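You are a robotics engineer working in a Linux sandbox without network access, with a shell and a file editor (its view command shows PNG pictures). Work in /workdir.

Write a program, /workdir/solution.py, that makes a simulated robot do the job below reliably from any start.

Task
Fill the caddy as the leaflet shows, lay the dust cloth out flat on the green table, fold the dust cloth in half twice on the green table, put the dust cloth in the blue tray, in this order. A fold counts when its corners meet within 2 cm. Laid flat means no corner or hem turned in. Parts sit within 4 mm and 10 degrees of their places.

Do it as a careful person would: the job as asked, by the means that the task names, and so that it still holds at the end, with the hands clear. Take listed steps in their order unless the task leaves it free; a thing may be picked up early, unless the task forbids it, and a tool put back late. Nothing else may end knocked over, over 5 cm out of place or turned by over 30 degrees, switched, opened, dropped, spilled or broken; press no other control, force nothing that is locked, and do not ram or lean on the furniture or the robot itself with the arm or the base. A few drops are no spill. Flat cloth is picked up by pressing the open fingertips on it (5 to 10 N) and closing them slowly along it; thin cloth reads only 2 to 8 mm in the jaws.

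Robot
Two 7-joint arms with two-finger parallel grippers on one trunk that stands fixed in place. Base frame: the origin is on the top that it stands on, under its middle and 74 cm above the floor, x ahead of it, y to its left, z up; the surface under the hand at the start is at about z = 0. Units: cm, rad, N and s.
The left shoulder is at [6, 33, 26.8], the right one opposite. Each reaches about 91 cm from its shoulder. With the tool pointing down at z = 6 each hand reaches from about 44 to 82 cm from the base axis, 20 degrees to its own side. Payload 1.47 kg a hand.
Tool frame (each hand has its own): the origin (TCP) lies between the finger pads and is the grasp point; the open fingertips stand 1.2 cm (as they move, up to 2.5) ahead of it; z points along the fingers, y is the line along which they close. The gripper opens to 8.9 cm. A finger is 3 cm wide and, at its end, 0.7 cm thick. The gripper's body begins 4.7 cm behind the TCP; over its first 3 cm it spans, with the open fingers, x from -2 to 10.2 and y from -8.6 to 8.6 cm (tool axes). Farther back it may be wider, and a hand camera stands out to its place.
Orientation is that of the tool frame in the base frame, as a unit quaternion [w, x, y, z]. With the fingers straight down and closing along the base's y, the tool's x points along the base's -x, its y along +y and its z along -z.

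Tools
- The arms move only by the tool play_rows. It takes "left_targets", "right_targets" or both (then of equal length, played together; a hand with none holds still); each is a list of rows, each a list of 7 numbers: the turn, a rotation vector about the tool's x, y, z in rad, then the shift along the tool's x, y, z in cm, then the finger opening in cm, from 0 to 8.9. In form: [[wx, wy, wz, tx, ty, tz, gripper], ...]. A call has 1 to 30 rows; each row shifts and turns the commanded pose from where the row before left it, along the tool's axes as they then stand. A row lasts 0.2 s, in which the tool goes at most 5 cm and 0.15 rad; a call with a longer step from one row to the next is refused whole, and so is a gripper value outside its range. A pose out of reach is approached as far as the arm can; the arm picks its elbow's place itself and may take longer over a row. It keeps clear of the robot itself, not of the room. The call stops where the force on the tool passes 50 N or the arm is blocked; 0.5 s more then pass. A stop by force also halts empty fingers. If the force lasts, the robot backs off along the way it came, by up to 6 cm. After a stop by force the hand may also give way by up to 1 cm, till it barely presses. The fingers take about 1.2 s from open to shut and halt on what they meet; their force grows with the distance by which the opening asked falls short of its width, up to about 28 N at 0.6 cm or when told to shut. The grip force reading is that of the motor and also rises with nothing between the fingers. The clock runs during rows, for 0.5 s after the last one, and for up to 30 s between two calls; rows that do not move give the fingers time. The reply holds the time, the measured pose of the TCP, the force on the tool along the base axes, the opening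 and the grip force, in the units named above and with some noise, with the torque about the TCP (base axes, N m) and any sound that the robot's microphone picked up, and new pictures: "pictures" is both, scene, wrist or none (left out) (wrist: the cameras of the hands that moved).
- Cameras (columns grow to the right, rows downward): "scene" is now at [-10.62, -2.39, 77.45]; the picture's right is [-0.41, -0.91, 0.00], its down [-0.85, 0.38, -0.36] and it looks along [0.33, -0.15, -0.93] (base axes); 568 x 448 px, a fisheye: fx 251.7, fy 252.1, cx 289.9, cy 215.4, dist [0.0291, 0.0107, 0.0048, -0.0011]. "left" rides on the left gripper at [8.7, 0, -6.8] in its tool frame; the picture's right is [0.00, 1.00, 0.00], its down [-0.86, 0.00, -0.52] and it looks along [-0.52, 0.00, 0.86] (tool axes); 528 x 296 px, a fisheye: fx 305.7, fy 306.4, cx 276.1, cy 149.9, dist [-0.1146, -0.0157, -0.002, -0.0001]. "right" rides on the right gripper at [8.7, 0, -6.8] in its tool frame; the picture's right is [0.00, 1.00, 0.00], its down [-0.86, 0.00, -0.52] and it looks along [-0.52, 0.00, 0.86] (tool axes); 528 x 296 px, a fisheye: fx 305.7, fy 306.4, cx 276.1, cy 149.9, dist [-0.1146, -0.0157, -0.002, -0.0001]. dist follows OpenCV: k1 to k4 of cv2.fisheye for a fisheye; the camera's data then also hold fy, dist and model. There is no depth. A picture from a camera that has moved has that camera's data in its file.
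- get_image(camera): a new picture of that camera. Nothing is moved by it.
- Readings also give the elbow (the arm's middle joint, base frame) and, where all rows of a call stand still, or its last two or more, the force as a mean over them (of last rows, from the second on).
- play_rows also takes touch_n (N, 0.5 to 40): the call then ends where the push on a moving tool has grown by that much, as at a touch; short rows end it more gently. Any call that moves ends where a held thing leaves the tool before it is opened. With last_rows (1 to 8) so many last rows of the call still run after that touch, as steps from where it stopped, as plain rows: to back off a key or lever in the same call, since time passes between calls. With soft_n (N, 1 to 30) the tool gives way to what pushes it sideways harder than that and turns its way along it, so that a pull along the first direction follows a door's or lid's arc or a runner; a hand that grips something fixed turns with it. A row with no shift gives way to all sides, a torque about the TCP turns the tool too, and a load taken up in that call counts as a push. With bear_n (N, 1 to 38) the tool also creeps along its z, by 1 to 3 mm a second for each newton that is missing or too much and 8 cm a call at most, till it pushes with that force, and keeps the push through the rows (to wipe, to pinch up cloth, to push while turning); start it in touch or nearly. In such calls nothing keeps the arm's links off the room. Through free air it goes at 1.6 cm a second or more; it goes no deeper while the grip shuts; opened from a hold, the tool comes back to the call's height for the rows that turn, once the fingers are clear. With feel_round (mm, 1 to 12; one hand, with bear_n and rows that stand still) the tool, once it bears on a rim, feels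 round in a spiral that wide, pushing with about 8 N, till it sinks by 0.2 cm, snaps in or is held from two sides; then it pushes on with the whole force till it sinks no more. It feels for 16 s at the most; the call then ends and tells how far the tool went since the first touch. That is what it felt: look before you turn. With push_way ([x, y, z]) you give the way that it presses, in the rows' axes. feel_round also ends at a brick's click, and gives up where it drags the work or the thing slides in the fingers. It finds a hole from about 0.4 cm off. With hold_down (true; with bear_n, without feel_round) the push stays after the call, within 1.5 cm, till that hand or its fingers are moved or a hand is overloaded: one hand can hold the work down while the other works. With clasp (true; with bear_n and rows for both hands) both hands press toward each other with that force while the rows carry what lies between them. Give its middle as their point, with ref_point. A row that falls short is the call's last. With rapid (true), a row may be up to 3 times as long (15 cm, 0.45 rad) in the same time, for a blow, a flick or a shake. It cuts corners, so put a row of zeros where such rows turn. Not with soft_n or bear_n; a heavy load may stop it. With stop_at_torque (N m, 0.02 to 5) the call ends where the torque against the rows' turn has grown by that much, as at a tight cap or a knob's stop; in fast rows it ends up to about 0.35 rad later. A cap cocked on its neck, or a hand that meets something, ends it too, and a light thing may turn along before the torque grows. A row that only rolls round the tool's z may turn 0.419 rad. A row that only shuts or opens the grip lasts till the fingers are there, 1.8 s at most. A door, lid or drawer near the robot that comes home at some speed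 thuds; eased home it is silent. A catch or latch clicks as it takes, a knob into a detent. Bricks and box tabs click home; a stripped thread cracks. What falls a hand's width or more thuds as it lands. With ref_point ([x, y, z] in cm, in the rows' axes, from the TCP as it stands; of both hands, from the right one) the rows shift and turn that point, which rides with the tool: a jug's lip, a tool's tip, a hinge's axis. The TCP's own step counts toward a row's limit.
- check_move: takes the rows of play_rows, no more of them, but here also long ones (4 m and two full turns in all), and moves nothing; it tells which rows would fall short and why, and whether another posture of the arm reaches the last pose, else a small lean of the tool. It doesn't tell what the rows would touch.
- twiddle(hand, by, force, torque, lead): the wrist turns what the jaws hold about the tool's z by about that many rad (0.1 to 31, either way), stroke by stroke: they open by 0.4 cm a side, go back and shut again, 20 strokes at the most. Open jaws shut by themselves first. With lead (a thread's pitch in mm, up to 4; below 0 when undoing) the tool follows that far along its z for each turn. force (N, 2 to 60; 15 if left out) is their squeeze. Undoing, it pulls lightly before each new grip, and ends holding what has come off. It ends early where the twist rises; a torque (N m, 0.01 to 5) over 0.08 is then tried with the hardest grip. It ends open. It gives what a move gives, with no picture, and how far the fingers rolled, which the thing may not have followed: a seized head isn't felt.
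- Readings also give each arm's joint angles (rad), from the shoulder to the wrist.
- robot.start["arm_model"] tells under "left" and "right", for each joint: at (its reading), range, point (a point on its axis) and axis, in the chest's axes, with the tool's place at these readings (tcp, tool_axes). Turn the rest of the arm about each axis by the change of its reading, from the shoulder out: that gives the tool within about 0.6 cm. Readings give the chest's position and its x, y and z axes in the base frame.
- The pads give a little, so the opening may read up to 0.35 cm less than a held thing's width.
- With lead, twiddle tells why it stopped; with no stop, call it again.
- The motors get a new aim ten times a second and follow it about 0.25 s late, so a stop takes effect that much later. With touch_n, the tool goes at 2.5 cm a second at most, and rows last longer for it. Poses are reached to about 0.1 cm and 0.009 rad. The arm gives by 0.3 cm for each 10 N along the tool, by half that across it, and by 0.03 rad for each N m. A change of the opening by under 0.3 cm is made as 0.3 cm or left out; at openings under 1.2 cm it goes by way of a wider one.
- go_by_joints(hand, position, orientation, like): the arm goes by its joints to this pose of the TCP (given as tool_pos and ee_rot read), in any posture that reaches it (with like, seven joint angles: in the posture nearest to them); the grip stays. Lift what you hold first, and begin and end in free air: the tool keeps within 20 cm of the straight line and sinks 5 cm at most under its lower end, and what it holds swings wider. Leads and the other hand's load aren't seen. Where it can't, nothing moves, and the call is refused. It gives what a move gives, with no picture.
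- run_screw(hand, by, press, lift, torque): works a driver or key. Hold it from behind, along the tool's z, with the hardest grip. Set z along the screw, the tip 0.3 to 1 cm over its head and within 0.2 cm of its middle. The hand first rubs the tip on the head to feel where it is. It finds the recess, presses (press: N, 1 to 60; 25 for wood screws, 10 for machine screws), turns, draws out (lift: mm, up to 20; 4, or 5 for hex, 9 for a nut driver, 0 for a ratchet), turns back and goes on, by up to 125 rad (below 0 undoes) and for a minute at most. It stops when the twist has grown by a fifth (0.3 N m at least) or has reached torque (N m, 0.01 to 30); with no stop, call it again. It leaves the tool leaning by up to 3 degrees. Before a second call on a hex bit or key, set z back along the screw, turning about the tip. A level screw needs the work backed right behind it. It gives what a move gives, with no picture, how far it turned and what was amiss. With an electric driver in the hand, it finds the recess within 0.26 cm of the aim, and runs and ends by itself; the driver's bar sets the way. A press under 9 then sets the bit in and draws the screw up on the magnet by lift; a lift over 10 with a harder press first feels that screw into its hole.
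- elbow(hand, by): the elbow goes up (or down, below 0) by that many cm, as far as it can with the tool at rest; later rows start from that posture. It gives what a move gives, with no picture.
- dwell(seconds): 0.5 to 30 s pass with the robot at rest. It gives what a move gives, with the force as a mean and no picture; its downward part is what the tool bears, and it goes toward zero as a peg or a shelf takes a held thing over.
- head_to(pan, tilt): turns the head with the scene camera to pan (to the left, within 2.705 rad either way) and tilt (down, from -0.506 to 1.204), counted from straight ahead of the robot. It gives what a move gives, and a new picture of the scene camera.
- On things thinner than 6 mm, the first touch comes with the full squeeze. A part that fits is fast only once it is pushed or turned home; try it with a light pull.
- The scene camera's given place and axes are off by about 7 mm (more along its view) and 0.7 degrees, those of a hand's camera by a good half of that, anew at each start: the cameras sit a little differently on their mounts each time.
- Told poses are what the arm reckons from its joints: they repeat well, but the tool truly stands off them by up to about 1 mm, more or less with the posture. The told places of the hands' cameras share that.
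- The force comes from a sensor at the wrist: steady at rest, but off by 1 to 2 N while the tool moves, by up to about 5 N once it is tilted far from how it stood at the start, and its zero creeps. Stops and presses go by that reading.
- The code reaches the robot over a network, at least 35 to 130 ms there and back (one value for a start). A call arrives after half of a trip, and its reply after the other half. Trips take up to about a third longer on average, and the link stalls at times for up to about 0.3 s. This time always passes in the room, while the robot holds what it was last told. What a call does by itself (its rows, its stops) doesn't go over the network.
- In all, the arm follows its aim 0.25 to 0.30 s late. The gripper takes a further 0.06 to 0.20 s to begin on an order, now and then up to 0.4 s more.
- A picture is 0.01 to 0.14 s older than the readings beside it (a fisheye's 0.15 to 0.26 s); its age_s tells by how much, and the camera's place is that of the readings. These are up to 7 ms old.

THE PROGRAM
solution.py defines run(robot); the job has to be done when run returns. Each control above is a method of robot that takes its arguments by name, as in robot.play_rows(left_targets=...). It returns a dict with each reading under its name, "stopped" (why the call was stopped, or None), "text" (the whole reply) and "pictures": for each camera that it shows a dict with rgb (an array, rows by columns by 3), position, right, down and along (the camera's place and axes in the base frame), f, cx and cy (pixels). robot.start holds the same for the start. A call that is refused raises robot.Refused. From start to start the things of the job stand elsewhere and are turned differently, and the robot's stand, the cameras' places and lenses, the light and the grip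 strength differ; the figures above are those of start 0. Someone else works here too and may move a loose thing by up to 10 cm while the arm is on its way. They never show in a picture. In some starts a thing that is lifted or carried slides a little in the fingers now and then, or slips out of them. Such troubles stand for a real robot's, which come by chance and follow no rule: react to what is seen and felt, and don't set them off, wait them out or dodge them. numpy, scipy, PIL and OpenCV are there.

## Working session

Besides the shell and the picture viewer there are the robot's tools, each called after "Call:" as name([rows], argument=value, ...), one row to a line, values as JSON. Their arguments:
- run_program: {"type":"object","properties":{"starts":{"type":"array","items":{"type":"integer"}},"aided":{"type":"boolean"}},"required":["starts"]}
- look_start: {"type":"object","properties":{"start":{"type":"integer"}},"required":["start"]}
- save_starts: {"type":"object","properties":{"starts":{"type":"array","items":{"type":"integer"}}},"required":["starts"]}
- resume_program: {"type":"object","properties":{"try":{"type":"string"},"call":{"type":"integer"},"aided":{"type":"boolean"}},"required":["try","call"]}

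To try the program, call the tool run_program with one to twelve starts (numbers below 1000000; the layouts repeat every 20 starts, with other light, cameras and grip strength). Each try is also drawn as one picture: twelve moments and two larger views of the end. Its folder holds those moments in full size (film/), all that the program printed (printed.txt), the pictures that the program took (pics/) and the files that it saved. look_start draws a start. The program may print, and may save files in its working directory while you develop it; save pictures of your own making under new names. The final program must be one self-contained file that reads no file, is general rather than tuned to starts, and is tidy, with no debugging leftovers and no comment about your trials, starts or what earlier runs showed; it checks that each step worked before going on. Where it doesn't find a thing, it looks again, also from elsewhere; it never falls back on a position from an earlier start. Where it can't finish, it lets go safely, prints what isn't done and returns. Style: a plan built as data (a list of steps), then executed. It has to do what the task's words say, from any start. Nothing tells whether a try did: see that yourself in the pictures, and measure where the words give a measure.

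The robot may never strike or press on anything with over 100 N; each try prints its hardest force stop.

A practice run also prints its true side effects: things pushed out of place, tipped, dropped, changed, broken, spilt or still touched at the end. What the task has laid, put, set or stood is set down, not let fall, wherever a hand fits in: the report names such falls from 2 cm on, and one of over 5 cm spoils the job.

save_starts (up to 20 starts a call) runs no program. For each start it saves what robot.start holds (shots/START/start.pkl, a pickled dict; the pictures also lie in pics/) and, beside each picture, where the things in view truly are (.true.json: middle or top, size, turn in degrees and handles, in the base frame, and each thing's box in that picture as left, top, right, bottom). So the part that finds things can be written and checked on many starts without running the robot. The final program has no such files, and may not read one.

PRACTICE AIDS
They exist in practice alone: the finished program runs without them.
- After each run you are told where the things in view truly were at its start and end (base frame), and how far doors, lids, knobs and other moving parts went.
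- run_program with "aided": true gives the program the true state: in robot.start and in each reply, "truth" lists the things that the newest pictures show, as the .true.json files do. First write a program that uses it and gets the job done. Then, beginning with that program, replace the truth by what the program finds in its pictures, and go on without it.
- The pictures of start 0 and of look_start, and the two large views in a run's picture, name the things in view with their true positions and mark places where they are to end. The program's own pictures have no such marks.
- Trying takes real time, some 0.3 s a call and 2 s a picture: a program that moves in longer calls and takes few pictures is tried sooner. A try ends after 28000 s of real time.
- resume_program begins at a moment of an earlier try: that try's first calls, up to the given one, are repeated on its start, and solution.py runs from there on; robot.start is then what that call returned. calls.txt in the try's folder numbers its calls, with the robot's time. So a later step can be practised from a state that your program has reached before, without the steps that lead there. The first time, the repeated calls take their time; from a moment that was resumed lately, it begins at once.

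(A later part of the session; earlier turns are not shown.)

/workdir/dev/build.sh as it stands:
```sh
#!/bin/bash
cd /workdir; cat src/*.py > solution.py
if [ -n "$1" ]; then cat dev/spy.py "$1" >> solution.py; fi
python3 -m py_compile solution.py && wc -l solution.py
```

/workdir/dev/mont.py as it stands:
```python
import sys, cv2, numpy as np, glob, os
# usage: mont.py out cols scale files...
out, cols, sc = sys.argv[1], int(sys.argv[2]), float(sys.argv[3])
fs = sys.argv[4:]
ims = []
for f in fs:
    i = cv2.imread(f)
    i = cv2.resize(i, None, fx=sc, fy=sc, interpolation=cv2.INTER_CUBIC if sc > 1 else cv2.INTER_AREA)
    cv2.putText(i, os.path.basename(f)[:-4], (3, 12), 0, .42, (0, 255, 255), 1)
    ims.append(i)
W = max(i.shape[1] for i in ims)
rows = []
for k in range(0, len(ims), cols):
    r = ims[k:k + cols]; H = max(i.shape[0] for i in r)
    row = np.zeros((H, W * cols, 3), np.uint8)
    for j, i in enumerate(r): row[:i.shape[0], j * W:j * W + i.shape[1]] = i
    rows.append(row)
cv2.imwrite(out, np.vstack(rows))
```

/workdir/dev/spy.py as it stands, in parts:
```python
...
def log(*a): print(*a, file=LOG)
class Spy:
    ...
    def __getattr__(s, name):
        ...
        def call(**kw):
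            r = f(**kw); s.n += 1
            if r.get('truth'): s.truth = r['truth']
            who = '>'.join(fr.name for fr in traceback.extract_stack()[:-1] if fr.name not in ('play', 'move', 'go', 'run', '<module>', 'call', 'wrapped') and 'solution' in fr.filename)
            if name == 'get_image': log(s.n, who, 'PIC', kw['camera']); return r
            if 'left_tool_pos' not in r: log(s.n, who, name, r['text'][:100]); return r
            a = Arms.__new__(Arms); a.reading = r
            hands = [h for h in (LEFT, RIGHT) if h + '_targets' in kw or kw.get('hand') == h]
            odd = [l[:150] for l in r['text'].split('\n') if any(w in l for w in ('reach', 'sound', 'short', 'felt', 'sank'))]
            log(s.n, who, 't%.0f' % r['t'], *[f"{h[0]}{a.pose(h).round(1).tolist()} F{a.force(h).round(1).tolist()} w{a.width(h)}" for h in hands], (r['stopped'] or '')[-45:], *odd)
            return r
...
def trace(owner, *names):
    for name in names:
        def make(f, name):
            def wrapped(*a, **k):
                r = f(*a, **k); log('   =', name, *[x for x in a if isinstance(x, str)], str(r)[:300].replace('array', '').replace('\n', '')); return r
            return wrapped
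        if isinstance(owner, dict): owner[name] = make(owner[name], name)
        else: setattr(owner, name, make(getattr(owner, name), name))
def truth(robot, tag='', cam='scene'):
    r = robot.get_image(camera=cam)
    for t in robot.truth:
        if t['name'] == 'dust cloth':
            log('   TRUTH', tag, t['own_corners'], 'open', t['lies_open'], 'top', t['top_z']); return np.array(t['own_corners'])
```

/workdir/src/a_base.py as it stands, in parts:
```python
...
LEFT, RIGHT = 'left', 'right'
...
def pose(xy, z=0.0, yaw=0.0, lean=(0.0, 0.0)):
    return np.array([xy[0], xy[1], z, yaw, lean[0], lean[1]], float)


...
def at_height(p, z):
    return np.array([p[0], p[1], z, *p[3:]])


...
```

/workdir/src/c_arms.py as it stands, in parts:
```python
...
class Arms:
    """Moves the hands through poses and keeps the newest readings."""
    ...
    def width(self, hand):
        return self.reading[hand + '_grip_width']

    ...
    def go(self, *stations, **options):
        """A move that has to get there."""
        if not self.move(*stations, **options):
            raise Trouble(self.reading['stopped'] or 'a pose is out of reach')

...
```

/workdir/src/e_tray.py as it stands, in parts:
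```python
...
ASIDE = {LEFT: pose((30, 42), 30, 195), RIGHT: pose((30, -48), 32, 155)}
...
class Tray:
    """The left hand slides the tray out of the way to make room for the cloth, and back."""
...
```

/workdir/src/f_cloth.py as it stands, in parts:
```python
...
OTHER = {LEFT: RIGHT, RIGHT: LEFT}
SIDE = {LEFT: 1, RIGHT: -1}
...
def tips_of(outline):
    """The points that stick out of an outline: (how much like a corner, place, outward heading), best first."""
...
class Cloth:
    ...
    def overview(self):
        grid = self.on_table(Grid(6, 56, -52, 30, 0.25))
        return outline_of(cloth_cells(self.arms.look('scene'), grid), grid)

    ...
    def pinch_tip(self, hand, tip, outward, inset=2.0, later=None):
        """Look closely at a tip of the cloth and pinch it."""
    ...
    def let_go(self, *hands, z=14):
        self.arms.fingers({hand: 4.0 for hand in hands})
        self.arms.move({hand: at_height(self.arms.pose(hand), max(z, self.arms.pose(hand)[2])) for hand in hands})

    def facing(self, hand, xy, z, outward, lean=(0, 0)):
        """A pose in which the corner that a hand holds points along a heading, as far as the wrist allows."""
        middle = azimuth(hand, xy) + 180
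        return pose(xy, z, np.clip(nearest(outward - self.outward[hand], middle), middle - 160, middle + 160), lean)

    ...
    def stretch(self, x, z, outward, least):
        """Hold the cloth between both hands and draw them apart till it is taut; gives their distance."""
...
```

```bash
cd /workdir; for s in 0 3 6 7; do echo "== $s"; grep 'TRUTH\|^tray\|= trail\|= stretch\|squeeze\|stretch t' runs/015_start$s/log.txt | cut -c1-200; done; python3 dev/mont.py my/a.png 4 0.7 $(for s in 0 3 6 7; do ls runs/015_start$s/pics/*scene.png | tail -4; done)
```

```text
== 0
tray [ 26.46   8.83   0.   115.48   0.     0.  ] [33.   32.46  0.   89.63  0.    0.  ] 53.6 41.8 [-0.03 -0.35 -0.11 -0.18  0.1  -0.16]
   TRUTH heap [[36.5, -13.3, 0.4], [27.0, -15.6, 1.7], [22.8, -23.0, 0.1], [36.8, -32.9, 0.1]] open 0.22 top 7.0
34 pinch_tip>squeeze t64 r[29.0, -16.5, 2.6, 250.2, 0.6, 0.1] F[0.6, -0.5, 6.4] w0.26 
   = trail right (([25.27, -0.61]), 133.5371499538103)
   TRUTH trail [[40.5, -9.8, 0.2], [48.2, -19.7, 18.7], [22.2, -6.5, 1.2], [28.4, 0.4, 0.2]] open 0.33 top 21.3
43 pinch_tip>squeeze t88 l[26.1, -1.5, 2.7, 229.3, 0.5, -0.5] F[-0.4, 0.0, 6.6] w0.59 
44 stretch t93 l[30.0, 9.0, 29.7, 180.0, -0.1, 0.5] F[-0.2, -0.1, 0.3] w0.26 r[30.0, -15.0, 30.0, 360.0, -0.2, -0.0] F[0.0, 0.1, -0.3] w0.23 
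45 stretch t100 l[30.1, 20.4, 30.1, 180.0, -0.1, 0.3] F[-0.5, -2.3, 0.0] w0.26 r[30.0, -26.4, 30.0, 352.4, 0.2, -0.1] F[-0.2, 2.5, -0.1] w0.26  the row's line, as far along as the tool got
   = stretch 46.770068419877255
   TRUTH stretch [[40.5, -7.6, 17.0], [30.0, -27.1, 26.6], [29.5, 4.1, 4.7], [32.8, 20.5, 27.2]] open 0.23 top 29.2
   TRUTH laid [[44.8, -8.1, 0.1], [47.7, -26.5, 3.5], [27.1, 1.1, 0.2], [50.3, 19.8, 4.0]] open 0.42 top 6.1
== 3
tray [23.31  9.7   0.   94.09  0.    0.  ] [32.75 37.3   0.   90.47  0.    0.  ] 55.2 51.8 [ 0.02  0.37  0.68  0.37 -0.31 -0.05]
   TRUTH heap [[40.2, -14.4, 0.5], [27.5, -13.0, 0.1], [23.5, -18.0, 0.1], [27.0, -32.5, 0.5]] open 0.22 top 7.1
35 pinch_tip>squeeze t71 r[29.8, -13.8, 2.6, 233.0, 0.3, 0.2] F[0.2, -0.4, 5.6] w0.24 
   = trail right (([34.15,  6.08]), 128.66347115253146)
   TRUTH trail [[41.8, -17.3, 0.2], [49.5, -19.8, 18.5], [22.3, -15.4, 0.1], [32.9, 6.1, 1.1]] open 0.42 top 20.6
44 pinch_tip>squeeze t91 l[34.1, 4.2, 2.6, 216.8, 0.2, -0.3] F[0.5, -1.1, 5.8] w0.2 
45 stretch t97 l[29.8, 12.0, 29.8, 180.3, -0.5, 0.5] F[-0.3, -0.3, -0.5] w0.2 r[30.0, -12.0, 30.1, 359.7, -0.3, -0.1] F[0.1, -0.5, 0.0] w0.24 
46 stretch t104 l[30.1, 23.7, 29.9, 180.0, -0.1, 0.5] F[-0.2, -0.7, -0.3] w0.2 r[30.0, -24.0, 30.1, 358.5, 0.2, -0.0] F[-0.2, 0.4, -0.3] w0.24 
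47 stretch t105 l[30.2, 24.9, 30.0, 180.0, -0.0, 0.3] F[-0.3, -1.2, -0.2] w0.2 r[30.0, -25.2, 30.1, 358.5, 0.2, -0.0] F[0.0, 1.4, -0.3] w0.24 
   = stretch 50.050143855937115
   TRUTH stretch [[29.0, -8.4, 8.7], [30.8, -25.8, 26.6], [27.2, 9.1, 5.5], [30.6, 24.9, 27.6]] open 0.31 top 29.3
   TRUTH laid [[28.8, -7.4, 0.1], [49.7, -25.1, 3.4], [27.6, 6.1, 0.1], [49.7, 24.4, 4.6]] open 0.59 top 6.1
== 6
tray [26.43 14.23  0.   95.13  0.    0.  ] [32.88 36.71  0.   89.89  0.    0.  ] 49.4 46.6 [-0.24 -0.06 -0.24 -0.31 -0.39  0.05]
   TRUTH heap [[35.0, -19.1, 0.1], [25.2, -20.7, 0.1], [21.4, -27.0, 0.1], [31.0, -39.5, 0.1]] open 0.24 top 7.1
34 pinch_tip>squeeze t64 r[27.3, -21.3, 2.7, 243.1, 0.6, 0.3] F[0.9, -0.8, 5.6] w0.76 
   = trail right (([26.79, -3.75]), 146.97918149004607)
   TRUTH trail [[31.9, -12.0, 0.4], [43.9, -20.0, 21.0], [29.1, -1.1, 1.6], [25.5, -3.3, 0.7]] open 0.32 top 21.0
43 pinch_tip>squeeze t84 l[27.2, -5.2, 3.1, 230.6, 0.2, -0.7] F[0.9, -0.4, 7.0] w0.32 
44 stretch t89 l[29.8, 12.1, 29.7, 180.2, -0.5, 0.3] F[0.0, -0.2, -0.1] w0.32 r[30.1, -12.1, 30.0, 360.3, -0.1, 0.2] F[0.1, 0.3, 0.0] w0.76 
45 stretch t94 l[30.0, 20.2, 30.0, 179.9, 0.1, 0.1] F[0.0, -2.0, -0.3] w0.32 r[30.0, -20.2, 30.0, 359.1, 0.0, 0.2] F[0.0, 1.8, 0.1] w0.84  the row's line, as far along as the tool got
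   = stretch 40.40001980197535
   TRUTH stretch [[26.4, 3.8, 15.7], [30.5, -20.6, 29.0], [33.3, 19.0, 28.2], [29.6, 21.4, 25.5]] open 0.3 top 29.5
   = trail left (([23.21, -1.67]), -125.37437781911002)
   TRUTH trail [[32.1, 2.7, 0.1], [25.1, 4.4, 0.1], [48.2, 20.3, 20.0], [43.6, 20.9, 17.5]] open 0.24 top 21.9
59 pinch_tip>squeeze t121 r[23.3, 0.0, 2.8, 149.6, 0.5, 0.5] F[0.5, 0.3, 5.6] w1.2 
60 stretch t124 l[30.0, 11.9, 29.9, 180.3, 0.1, 0.3] F[0.2, -0.1, 0.0] w0.28 r[30.1, -11.9, 29.8, 180.0, -0.5, -0.2] F[0.3, 0.1, 0.0] w1.2 
61 stretch t129 l[30.0, 19.6, 30.0, 180.2, 0.2, 0.2] F[0.6, -1.8, -0.3] w0.28 r[30.1, -19.5, 30.0, 180.0, -0.5, -0.1] F[-0.2, 1.9, -0.2] w1.24  the row's line, as far along as the tool got
   = stretch 39.040081967127065
   TRUTH stretch [[24.8, -14.1, 5.8], [32.1, -20.3, 21.6], [33.8, 19.8, 27.6], [29.6, 20.7, 25.4]] open 0.26 top 29.5
   TRUTH laid [[24.8, -16.2, 0.1], [44.3, -22.5, 0.1], [35.4, 5.2, 0.8], [35.5, 9.8, 0.1]] open 0.37 top 5.4
== 7
tray [28.38  8.48  0.   87.5   0.    0.  ] [32.85 37.06  0.   89.9   0.    0.  ] 54.0 51.8 [ 0.52  0.59 -0.15  0.25  0.04  0.08]
   TRUTH heap [[36.5, -14.3, 0.4], [27.3, -16.1, 2.0], [23.9, -26.4, 2.2], [31.9, -34.7, 0.1]] open 0.28 top 6.5
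35 pinch_tip>squeeze t76 r[37.4, -33.8, 2.8, 260.0, 1.0, -0.2] F[-0.0, 0.4, 6.7] w0.53 
   = trail right (([34.58, -4.11]), 163.23600770329932)
   TRUTH trail [[38.3, -14.5, 0.1], [33.9, -3.8, 0.2], [42.9, -24.3, 0.1], [51.5, -21.9, 13.7]] open 0.25 top 22.3
44 pinch_tip>squeeze t98 l[36.2, -4.7, 2.7, 254.4, 0.4, -0.1] F[1.1, -0.4, 6.0] w0.24 
45 stretch t102 l[30.1, 12.1, 29.7, 179.7, -0.5, 0.3] F[-0.2, 0.0, -0.3] w0.24 r[30.0, -12.1, 30.1, 180.1, -0.3, -0.1] F[0.0, 0.6, -0.2] w0.24 
46 stretch t108 l[30.1, 21.6, 29.9, 180.0, -0.5, -0.1] F[-0.3, -2.4, -0.2] w0.24 r[30.0, -21.5, 30.1, 180.1, -0.3, -0.0] F[0.0, 2.1, -0.1] w0.24  the row's line, as far along as the tool got
   = stretch 43.08016713059502
   TRUTH stretch [[23.8, 4.8, 23.3], [30.3, 22.5, 26.3], [27.1, -11.2, 4.9], [28.7, -23.3, 21.5]] open 0.33 top 30.8
   = trail left (([26.36, -8.55]), -125.2305920236367)
   TRUTH trail [[55.5, 20.7, 0.1], [48.9, 21.1, 18.7], [28.3, 9.8, 0.1], [27.0, -2.7, 0.1]] open 0.33 top 20.6
60 pinch_tip>squeeze t134 r[27.9, -7.1, 2.8, 161.7, 0.4, 0.5] F[-0.0, 1.2, 6.5] w0.24 
61 stretch t138 l[30.0, 12.0, 30.0, 180.3, 0.2, -0.1] F[0.0, -0.4, 0.1] w0.24 r[30.0, -11.9, 29.8, 180.0, -0.6, -0.3] F[-0.2, 0.1, -0.3] w0.24 
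62 stretch t144 l[30.0, 22.8, 29.9, 180.0, -0.2, -0.2] F[-0.3, -2.3, -0.1] w0.24 r[30.0, -23.1, 30.0, 180.1, -0.1, -0.2] F[-0.4, 1.9, -0.3] w0.24  the row's line, as far along as the tool got
   = stretch 45.98000108742931
   TRUTH stretch [[35.1, 11.3, 3.8], [30.2, 23.9, 26.5], [23.0, -15.1, 13.3], [30.4, -25.3, 20.3]] open 0.3 top 28.7
   TRUTH laid [[29.4, 13.4, 0.1], [48.2, 23.5, 3.7], [32.9, -15.5, 0.1], [47.2, -26.4, 0.1]] open 0.5 top 5.7
```

View /workdir/my/a.png

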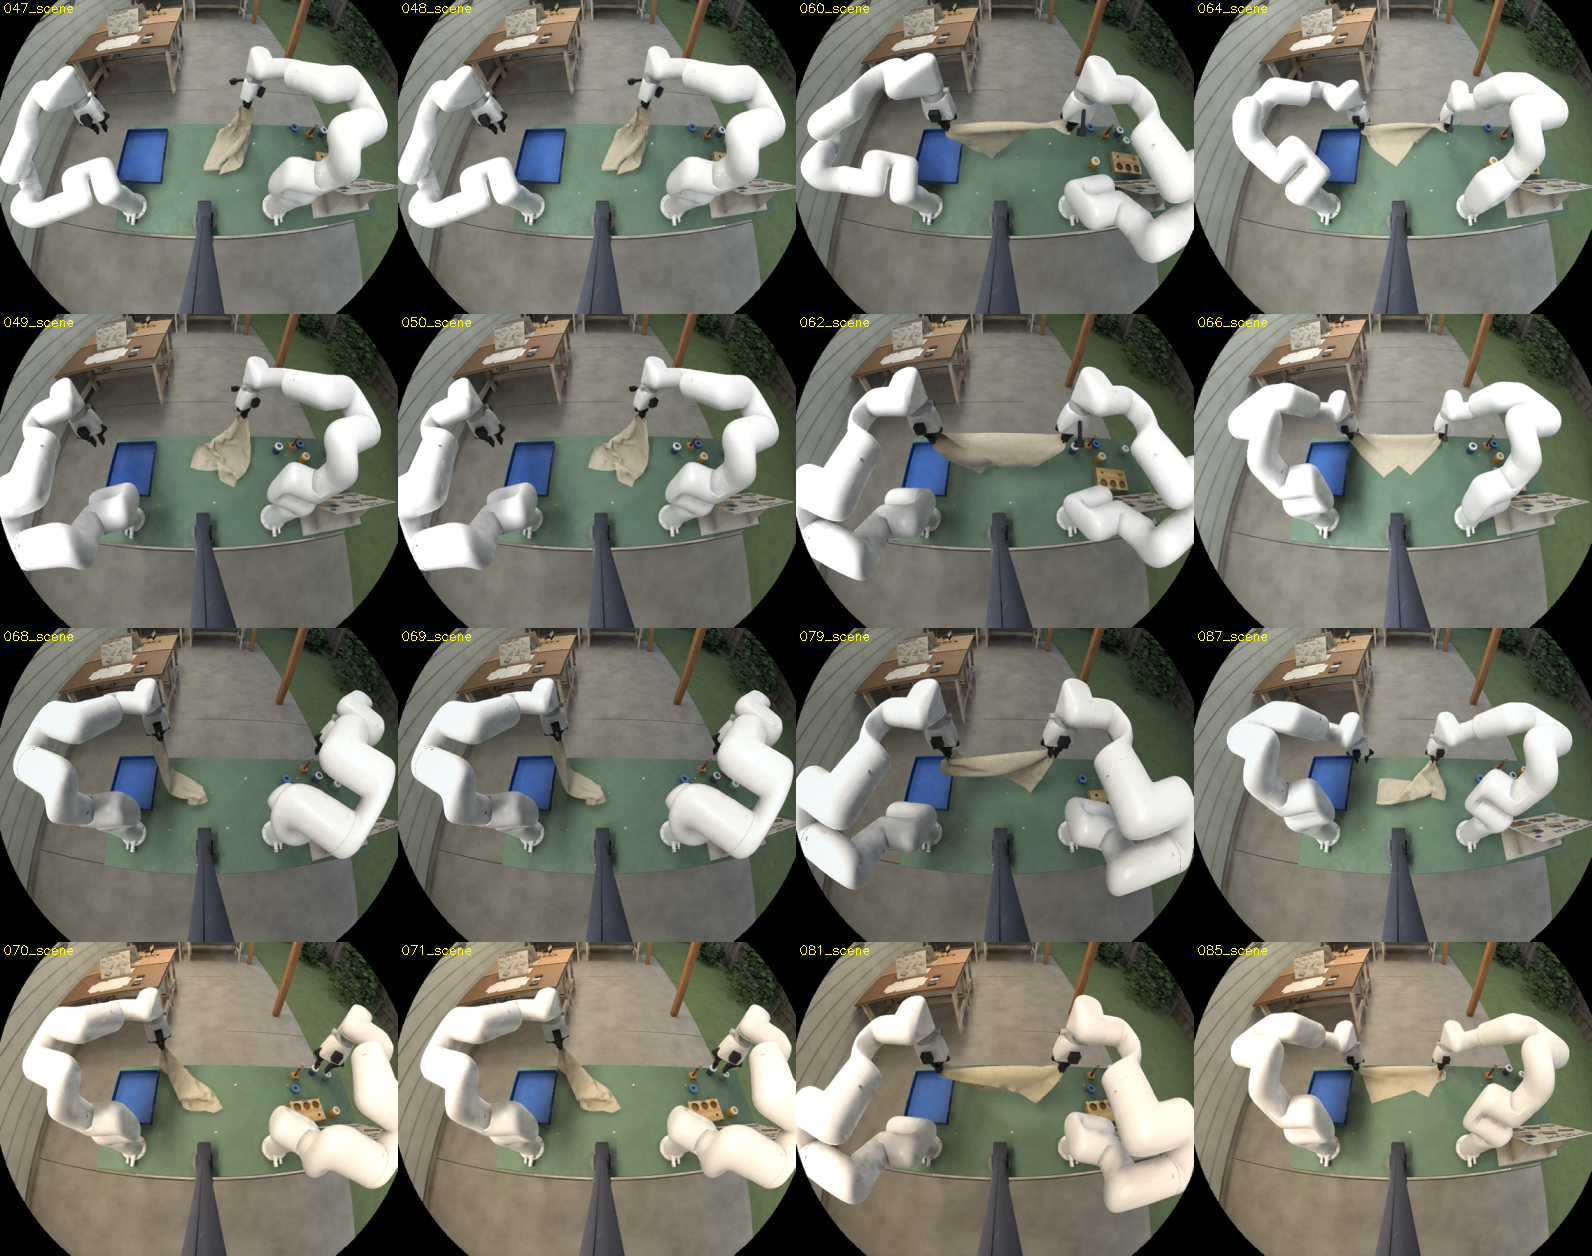

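```bash
cd /workdir
tail -3 runs/015_start3/calls.txt | cut -c1-150; tail -2 runs/015_start0/calls.txt | cut -c1-100; tail -2 runs/015_start7/calls.txt | cut -c1-100
python3 - <<'EOF'
s=open('/workdir/dev/spy.py').read()
s=s.replace('''w{a.width(h)}" for h in hands]''','''w{a.width(h)} e{np.round(r[h+'_elbow']).astype(int).tolist()}".replace(' ', '').replace('F', ' F').replace('w', ' w').replace('e[', ' e[') for h in hands]''')
s=s.replace('''(r['stopped'] or '')[-45:], *odd)''','''(r['stopped'] or '').split(':')[-1][:42], *odd)''').replace("('reach', 'sound', 'short', 'felt', 'sank')","('out of reach', 'sound', 'fall short', 'felt', 'sank')")
s+='''
def resumed(robot, far=54., middle=0.):
    robot = Spy(robot); arms = Arms(robot); tray = Tray(arms); c = Cloth(arms, tray)
    tray.far_edge = far; c.middle = middle
    if 'left_tool_pos' not in arms.reading: arms.reading = robot.dwell(seconds=0.5)
    for h in SIDE:
        arms.opening[h] = 0 if arms.width(h) < 1.5 else round(arms.width(h), 1)
        c.outward[h] = SIDE[h] * 90 - arms.pose(h)[3]
    return robot, arms, tray, c
'''
open('/workdir/dev/spy.py','w').write(s)
EOF
cat > dev/tail_b.py <<'EOF'
trace(Cloth, 'stretch', 'pinch_tip')
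def run(robot):
    robot, arms, tray, c = resumed(robot)
    c.middle = round((arms.pose(LEFT)[1] + arms.pose(RIGHT)[1]) / 2)
    try:
        tips = [t for t in tips_of(c.overview()) if t[1][0] < 36]; log(tips)
        _, tip, out = tips[0]
        hand = LEFT if tip[1] > c.middle else RIGHT; other = OTHER[hand]
        c.let_go(hand)
        c.pinch_tip(hand, tip, out, later=SIDE[hand] * 135); truth(robot, 'tip')
        span = c.stretch(40, 35, 135, 28); truth(robot, 'stretch')
        both = lambda x, z, s, o, lean=(0, 0): {h: c.facing(h, (x, c.middle + SIDE[h] * s / 2), z, SIDE[h] * o, lean) for h in SIDE}
        arms.go(both(60, 35, span - 1, 135), both(60, 12, span - 1, 135), step=3, rest=2); truth(robot, 'over')
        arms.go(both(50, 8, span - 1, 135), both(26, 5, span - 1, 135), both(22, 3.0, span - 1, 135, (-8, 0)), step=2, rest=1); truth(robot, 'laid')
        c.let_go(LEFT, RIGHT); arms.go({h: at_height(arms.pose(h), 25) for h in SIDE}, ASIDE); truth(robot, 'free')
        tips = [t for t in tips_of(c.overview()) if t[1][0] > 40]; log(tips)
        tips = sorted(tips[:2], key=lambda t: -t[1][1])
        for h, t in zip((LEFT, RIGHT), tips): c.pinch_tip(h, t[1], t[2])
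        span = c.stretch(40, 35, 45, 34); truth(robot, 'stretch')
        arms.go(both(15, 34, span - 1, 45, (-15, 0)), step=3, rest=4)
        arms.go(both(29, 28, span - 1, 45), both(48, 5, span - 1, 45), both(51, 3, span - 1, 45), step=2, rest=1); truth(robot, 'laid')
        c.let_go(LEFT, RIGHT); arms.go({h: at_height(arms.pose(h), 25) for h in SIDE}, ASIDE); truth(robot, 'free')
        print('ok')
    except Trouble as e: print('TROUBLE', e); truth(robot, 'trouble')
EOF
dev/build.sh dev/tail_b.py
```

```text
49 107.9 s play_rows
50 112.8 s play_rows
51 112.9 s get_image
48 107.6 s play_rows
49 107.7 s get_image
65 153.0 s play_rows
66 153.1 s get_image
1131 solution.py
```

Call:
resume_program(try="runs/015_start3", call=50, aided=true)

```text
start 3: the program ran to its end; ended at 200 s after 38 calls; force stops 1, the hardest at 55 N; side effects: kit tray is still touched; kit cloth is still touched; picture: runs/016_start3/film.png
truly, at the start (base frame, cm): touch-up caddy middle [24.1, -62.4, 2.7], turned 83.0 degrees; green paint sample middle [42.5, -78.0, 3.0], turned 52.0 degrees; blue paint sample middle [43.0, -42.0, 3.0], turned -106.0 degrees; yellow paint sample middle [36.9, -57.7, 3.0], turned -135.0 degrees; small tape roll middle [47.8, -59.2, 1.2], turned -169.0 degrees; round sash brush middle [46.0, -53.0, 6.9], turned 90.0 degrees; dust cloth middle [29.3, -24.2, 2.4], its own corners [[40.2, -14.4, 0.5], [27.5, -13.0, 0.1], [23.5, -18.0, 0.1], [27.0, -32.5, 0.5]], 22% lying open; green table top [24.0, -20.0, 0.0], turned 90.0 degrees; blue tray top [23.3, 9.7, 0.4], turned 94.0 degrees; leaflet middle [5.2, -69.0, 13.3], turned 90.0 degrees; blue tray middle [23.3, 9.7, 1.8], turned 94.0 degrees
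truly, at the end (base frame, cm): touch-up caddy middle [24.1, -62.4, 2.7], turned 83.0 degrees; green paint sample middle [42.5, -78.0, 3.0], turned 52.0 degrees; blue paint sample middle [43.0, -42.0, 3.0], turned -106.0 degrees; dust cloth middle [32.9, -20.7, 1.0], its own corners [[26.0, -29.0, 0.1], [50.3, -25.6, 0.1], [40.1, -18.4, 0.2], [28.5, -3.7, 1.3]], 38% lying open; green table top [24.0, -20.0, 0.0], turned 90.0 degrees; blue tray top [37.2, 36.5, 0.4], turned 92.0 degrees; blue tray middle [37.2, 36.5, 1.8], turned 92.0 degrees
TROUBLE stopped in row 26 (left hand): the force on the tool passed its limit at 55 N (the readings are from after the stop); the commanded pose is now the measured one
```

```bash
cd /workdir && cut -c1-215 runs/016_start3/log.txt | grep -v PIC | head -24; python3 dev/mont.py my/a.png 4 0.7 $(ls runs/016_start3/pics/*.png | head -12)
```

```text
[(np.float64(0.7641235497109513), array([30.28, -6.77]), -176.73580118472233), (np.float64(0.6281040705311528), array([29.  ,  6.46]), -179.28154728777344)]
2 let_go>fingers t114 r[49.0,-24.4,6.9,351.4,-0.4,-0.1] F[0.1,-0.0,0.0] w4.04 e[16,-31,55] 
3 let_go t116 r[49.0,-24.4,14.1,351.4,-0.1,0.0] F[0.2,0.0,-0.1] w4.04 e[12,-32,56] 
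4 pinch_tip t122 r[33.0,-7.2,16.0,101.3,-0.2,0.1] F[-0.3,-0.2,0.1] w4.04 e[2,-31,56] 
5 pinch_tip t123 r[32.3,-6.6,13.0,93.2,-0.2,0.2] F[-0.3,0.0,-0.1] w4.04 e[3,-30,56] 
7 pinch_tip t125 r[31.4,-7.8,5.0,98.1,0.2,0.0] F[0.1,-0.4,0.2] w4.04 e[10,-29,56] 
8 pinch_tip t126 r[31.4,-7.7,3.1,98.2,0.2,0.0] F[-0.1,-0.1,-0.2] w4.04 e[12,-29,56] 
9 pinch_tip>squeeze t135 r[31.6,-7.6,2.6,98.4,0.2,0.3] F[0.4,-0.8,6.4] w0.28 e[13,-29,56] 
   = pinch_tip right True
   TRUTH tip [[31.1, -7.0, 0.0], [53.3, -25.0, 0.1], [27.6, 6.1, 0.1], [49.7, 24.4, 4.6]] open 0.58 top 5.8
11 stretch t138 l[39.9,14.1,35.0,224.7,0.2,0.1] F[-0.2,-0.3,-0.2] w0.2 e[0,29,56] r[40.0,-14.1,34.6,134.7,-0.4,-0.2] F[-0.1,-0.3,-0.3] w0.2 e[2,-32,56] 
12 stretch t142 l[40.1,19.7,35.0,225.0,0.3,-0.0] F[-0.5,-2.3,-0.3] w0.2 e[-1,29,55] r[40.1,-19.6,34.8,135.2,0.1,-0.0] F[-0.1,1.5,-0.2] w0.2 e[0,-32,56]  the force on the tool changed by as much 
   = stretch 39.32
   TRUTH stretch [[39.6, -20.1, 31.2], [40.0, -22.6, 5.5], [32.0, 20.0, 5.9], [40.3, 20.0, 32.5]] open 0.15 top 33.7
14  t146 l[59.9,19.2,11.8,225.0,-0.0,0.1] F[-0.2,-0.6,-0.5] w0.2 e[23,34,51] r[59.9,-19.3,11.9,135.1,-0.2,-0.2] F[0.1,0.4,-0.5] w0.2 e[22,-31,52] 
   TRUTH over [[59.3, -20.3, 8.4], [61.8, -23.0, -17.5], [52.8, 20.0, -17.3], [60.1, 19.4, 9.4]] open 0.16 top 10.6
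16  t152 l[21.9,19.1,3.2,224.9,-8.4,-0.1] F[-0.6,-0.6,0.2] w0.2 e[-2,31,55] r[21.9,-19.0,3.0,135.0,-8.0,-0.1] F[0.2,0.2,0.1] w0.2 e[0,-34,56] 
   TRUTH laid [[20.6, -19.7, 0.1], [49.7, -20.4, 0.1], [44.6, 24.3, 0.1], [21.8, 19.4, 0.7]] open 0.84 top 2.7
18 let_go>fingers t154 l[21.9,19.0,3.2,224.9,-8.2,-0.2] F[-0.7,-0.3,-0.1] w4.0 e[-2,31,55] r[21.9,-19.0,3.0,135.0,-8.0,-0.1] F[0.1,0.0,0.0] w4.0 e[0,-34,56] 
19 let_go t155 l[21.9,19.1,14.0,224.9,-8.2,-0.3] F[-0.6,0.2,-0.2] w4.0 e[-13,34,50] r[21.9,-19.1,14.0,135.0,-8.0,-0.1] F[0.3,-0.1,-0.4] w4.0 e[-10,-38,51] 
20  t158 l[29.9,42.0,30.0,195.1,-0.1,0.2] F[-0.2,0.0,-0.2] w4.0 e[-12,36,50] r[30.0,-48.0,32.0,154.6,-0.3,0.3] F[0.1,-0.1,-0.1] w4.0 e[-11,-40,50] 
   TRUTH free [[19.1, -19.5, 0.1], [49.7, -20.2, 0.1], [44.5, 24.3, 0.1], [22.3, 20.2, 0.1]] open 0.85 top 2.5
[(np.float64(0.6904508695680447), array([45.46, 24.92]), 66.24088526727436), (np.float64(0.23326790352050641), array([ 50.7 , -19.26]), -47.4902218922537)]
23 pinch_tip t161 l[44.7,23.0,13.0,156.3,-0.0,-0.0] F[-0.3,-0.1,0.3] w4.0 e[9,33,56] 
```

View /workdir/my/a.png

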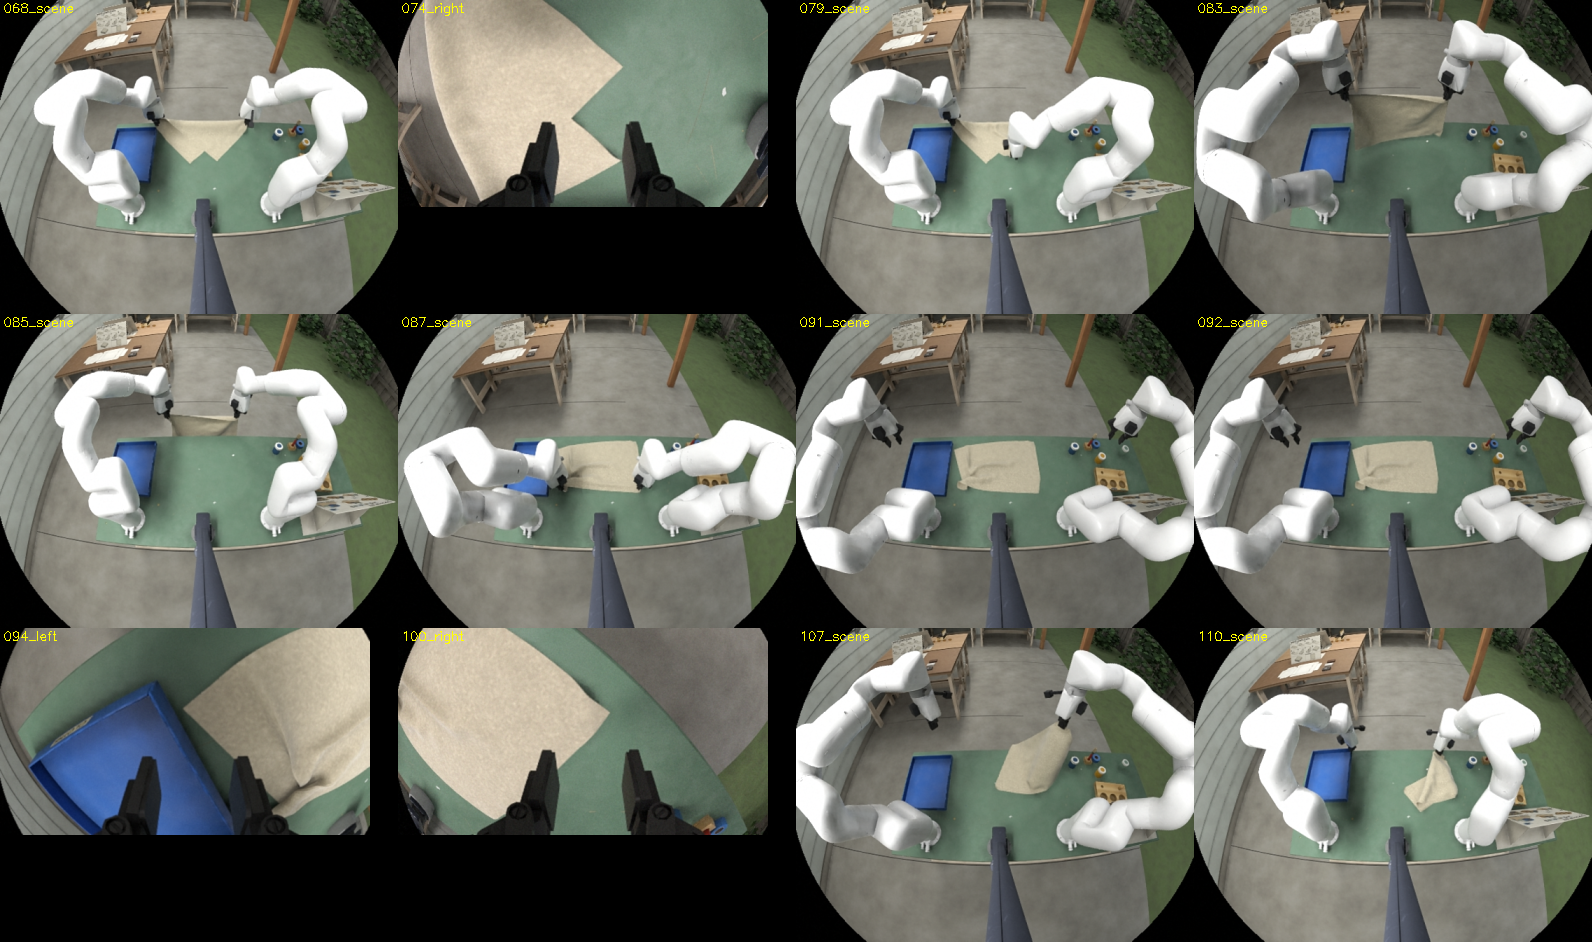

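```bash
cd /workdir && ls && wc -l src/* dev/*
```

```text
__pycache__
dev
my
pics
runs
shots
solution.py
src
start0
  292 src/a_base.py
  135 src/b_parts.py
  101 src/c_arms.py
  270 src/d_caddy.py
  118 src/e_tray.py
  147 src/f_cloth.py
   40 dev/base0.py
   62 dev/base1.py
   78 dev/base2.py
    4 dev/build.sh
   16 dev/c1.py
   61 dev/c2.py
   42 dev/c3.py
   21 dev/c4.py
   33 dev/c5.py
   19 dev/c6.py
   16 dev/c7.py
   10 dev/k1.py
   33 dev/kin.py
    7 dev/lib.py
   18 dev/mont.py
    2 dev/mounts.pkl
   44 dev/spy.py
   16 dev/t1.py
   27 dev/tail_a.py
   24 dev/tail_b.py
    8 dev/tail_caddy.py
   22 dev/view0.py
 1666 total
```

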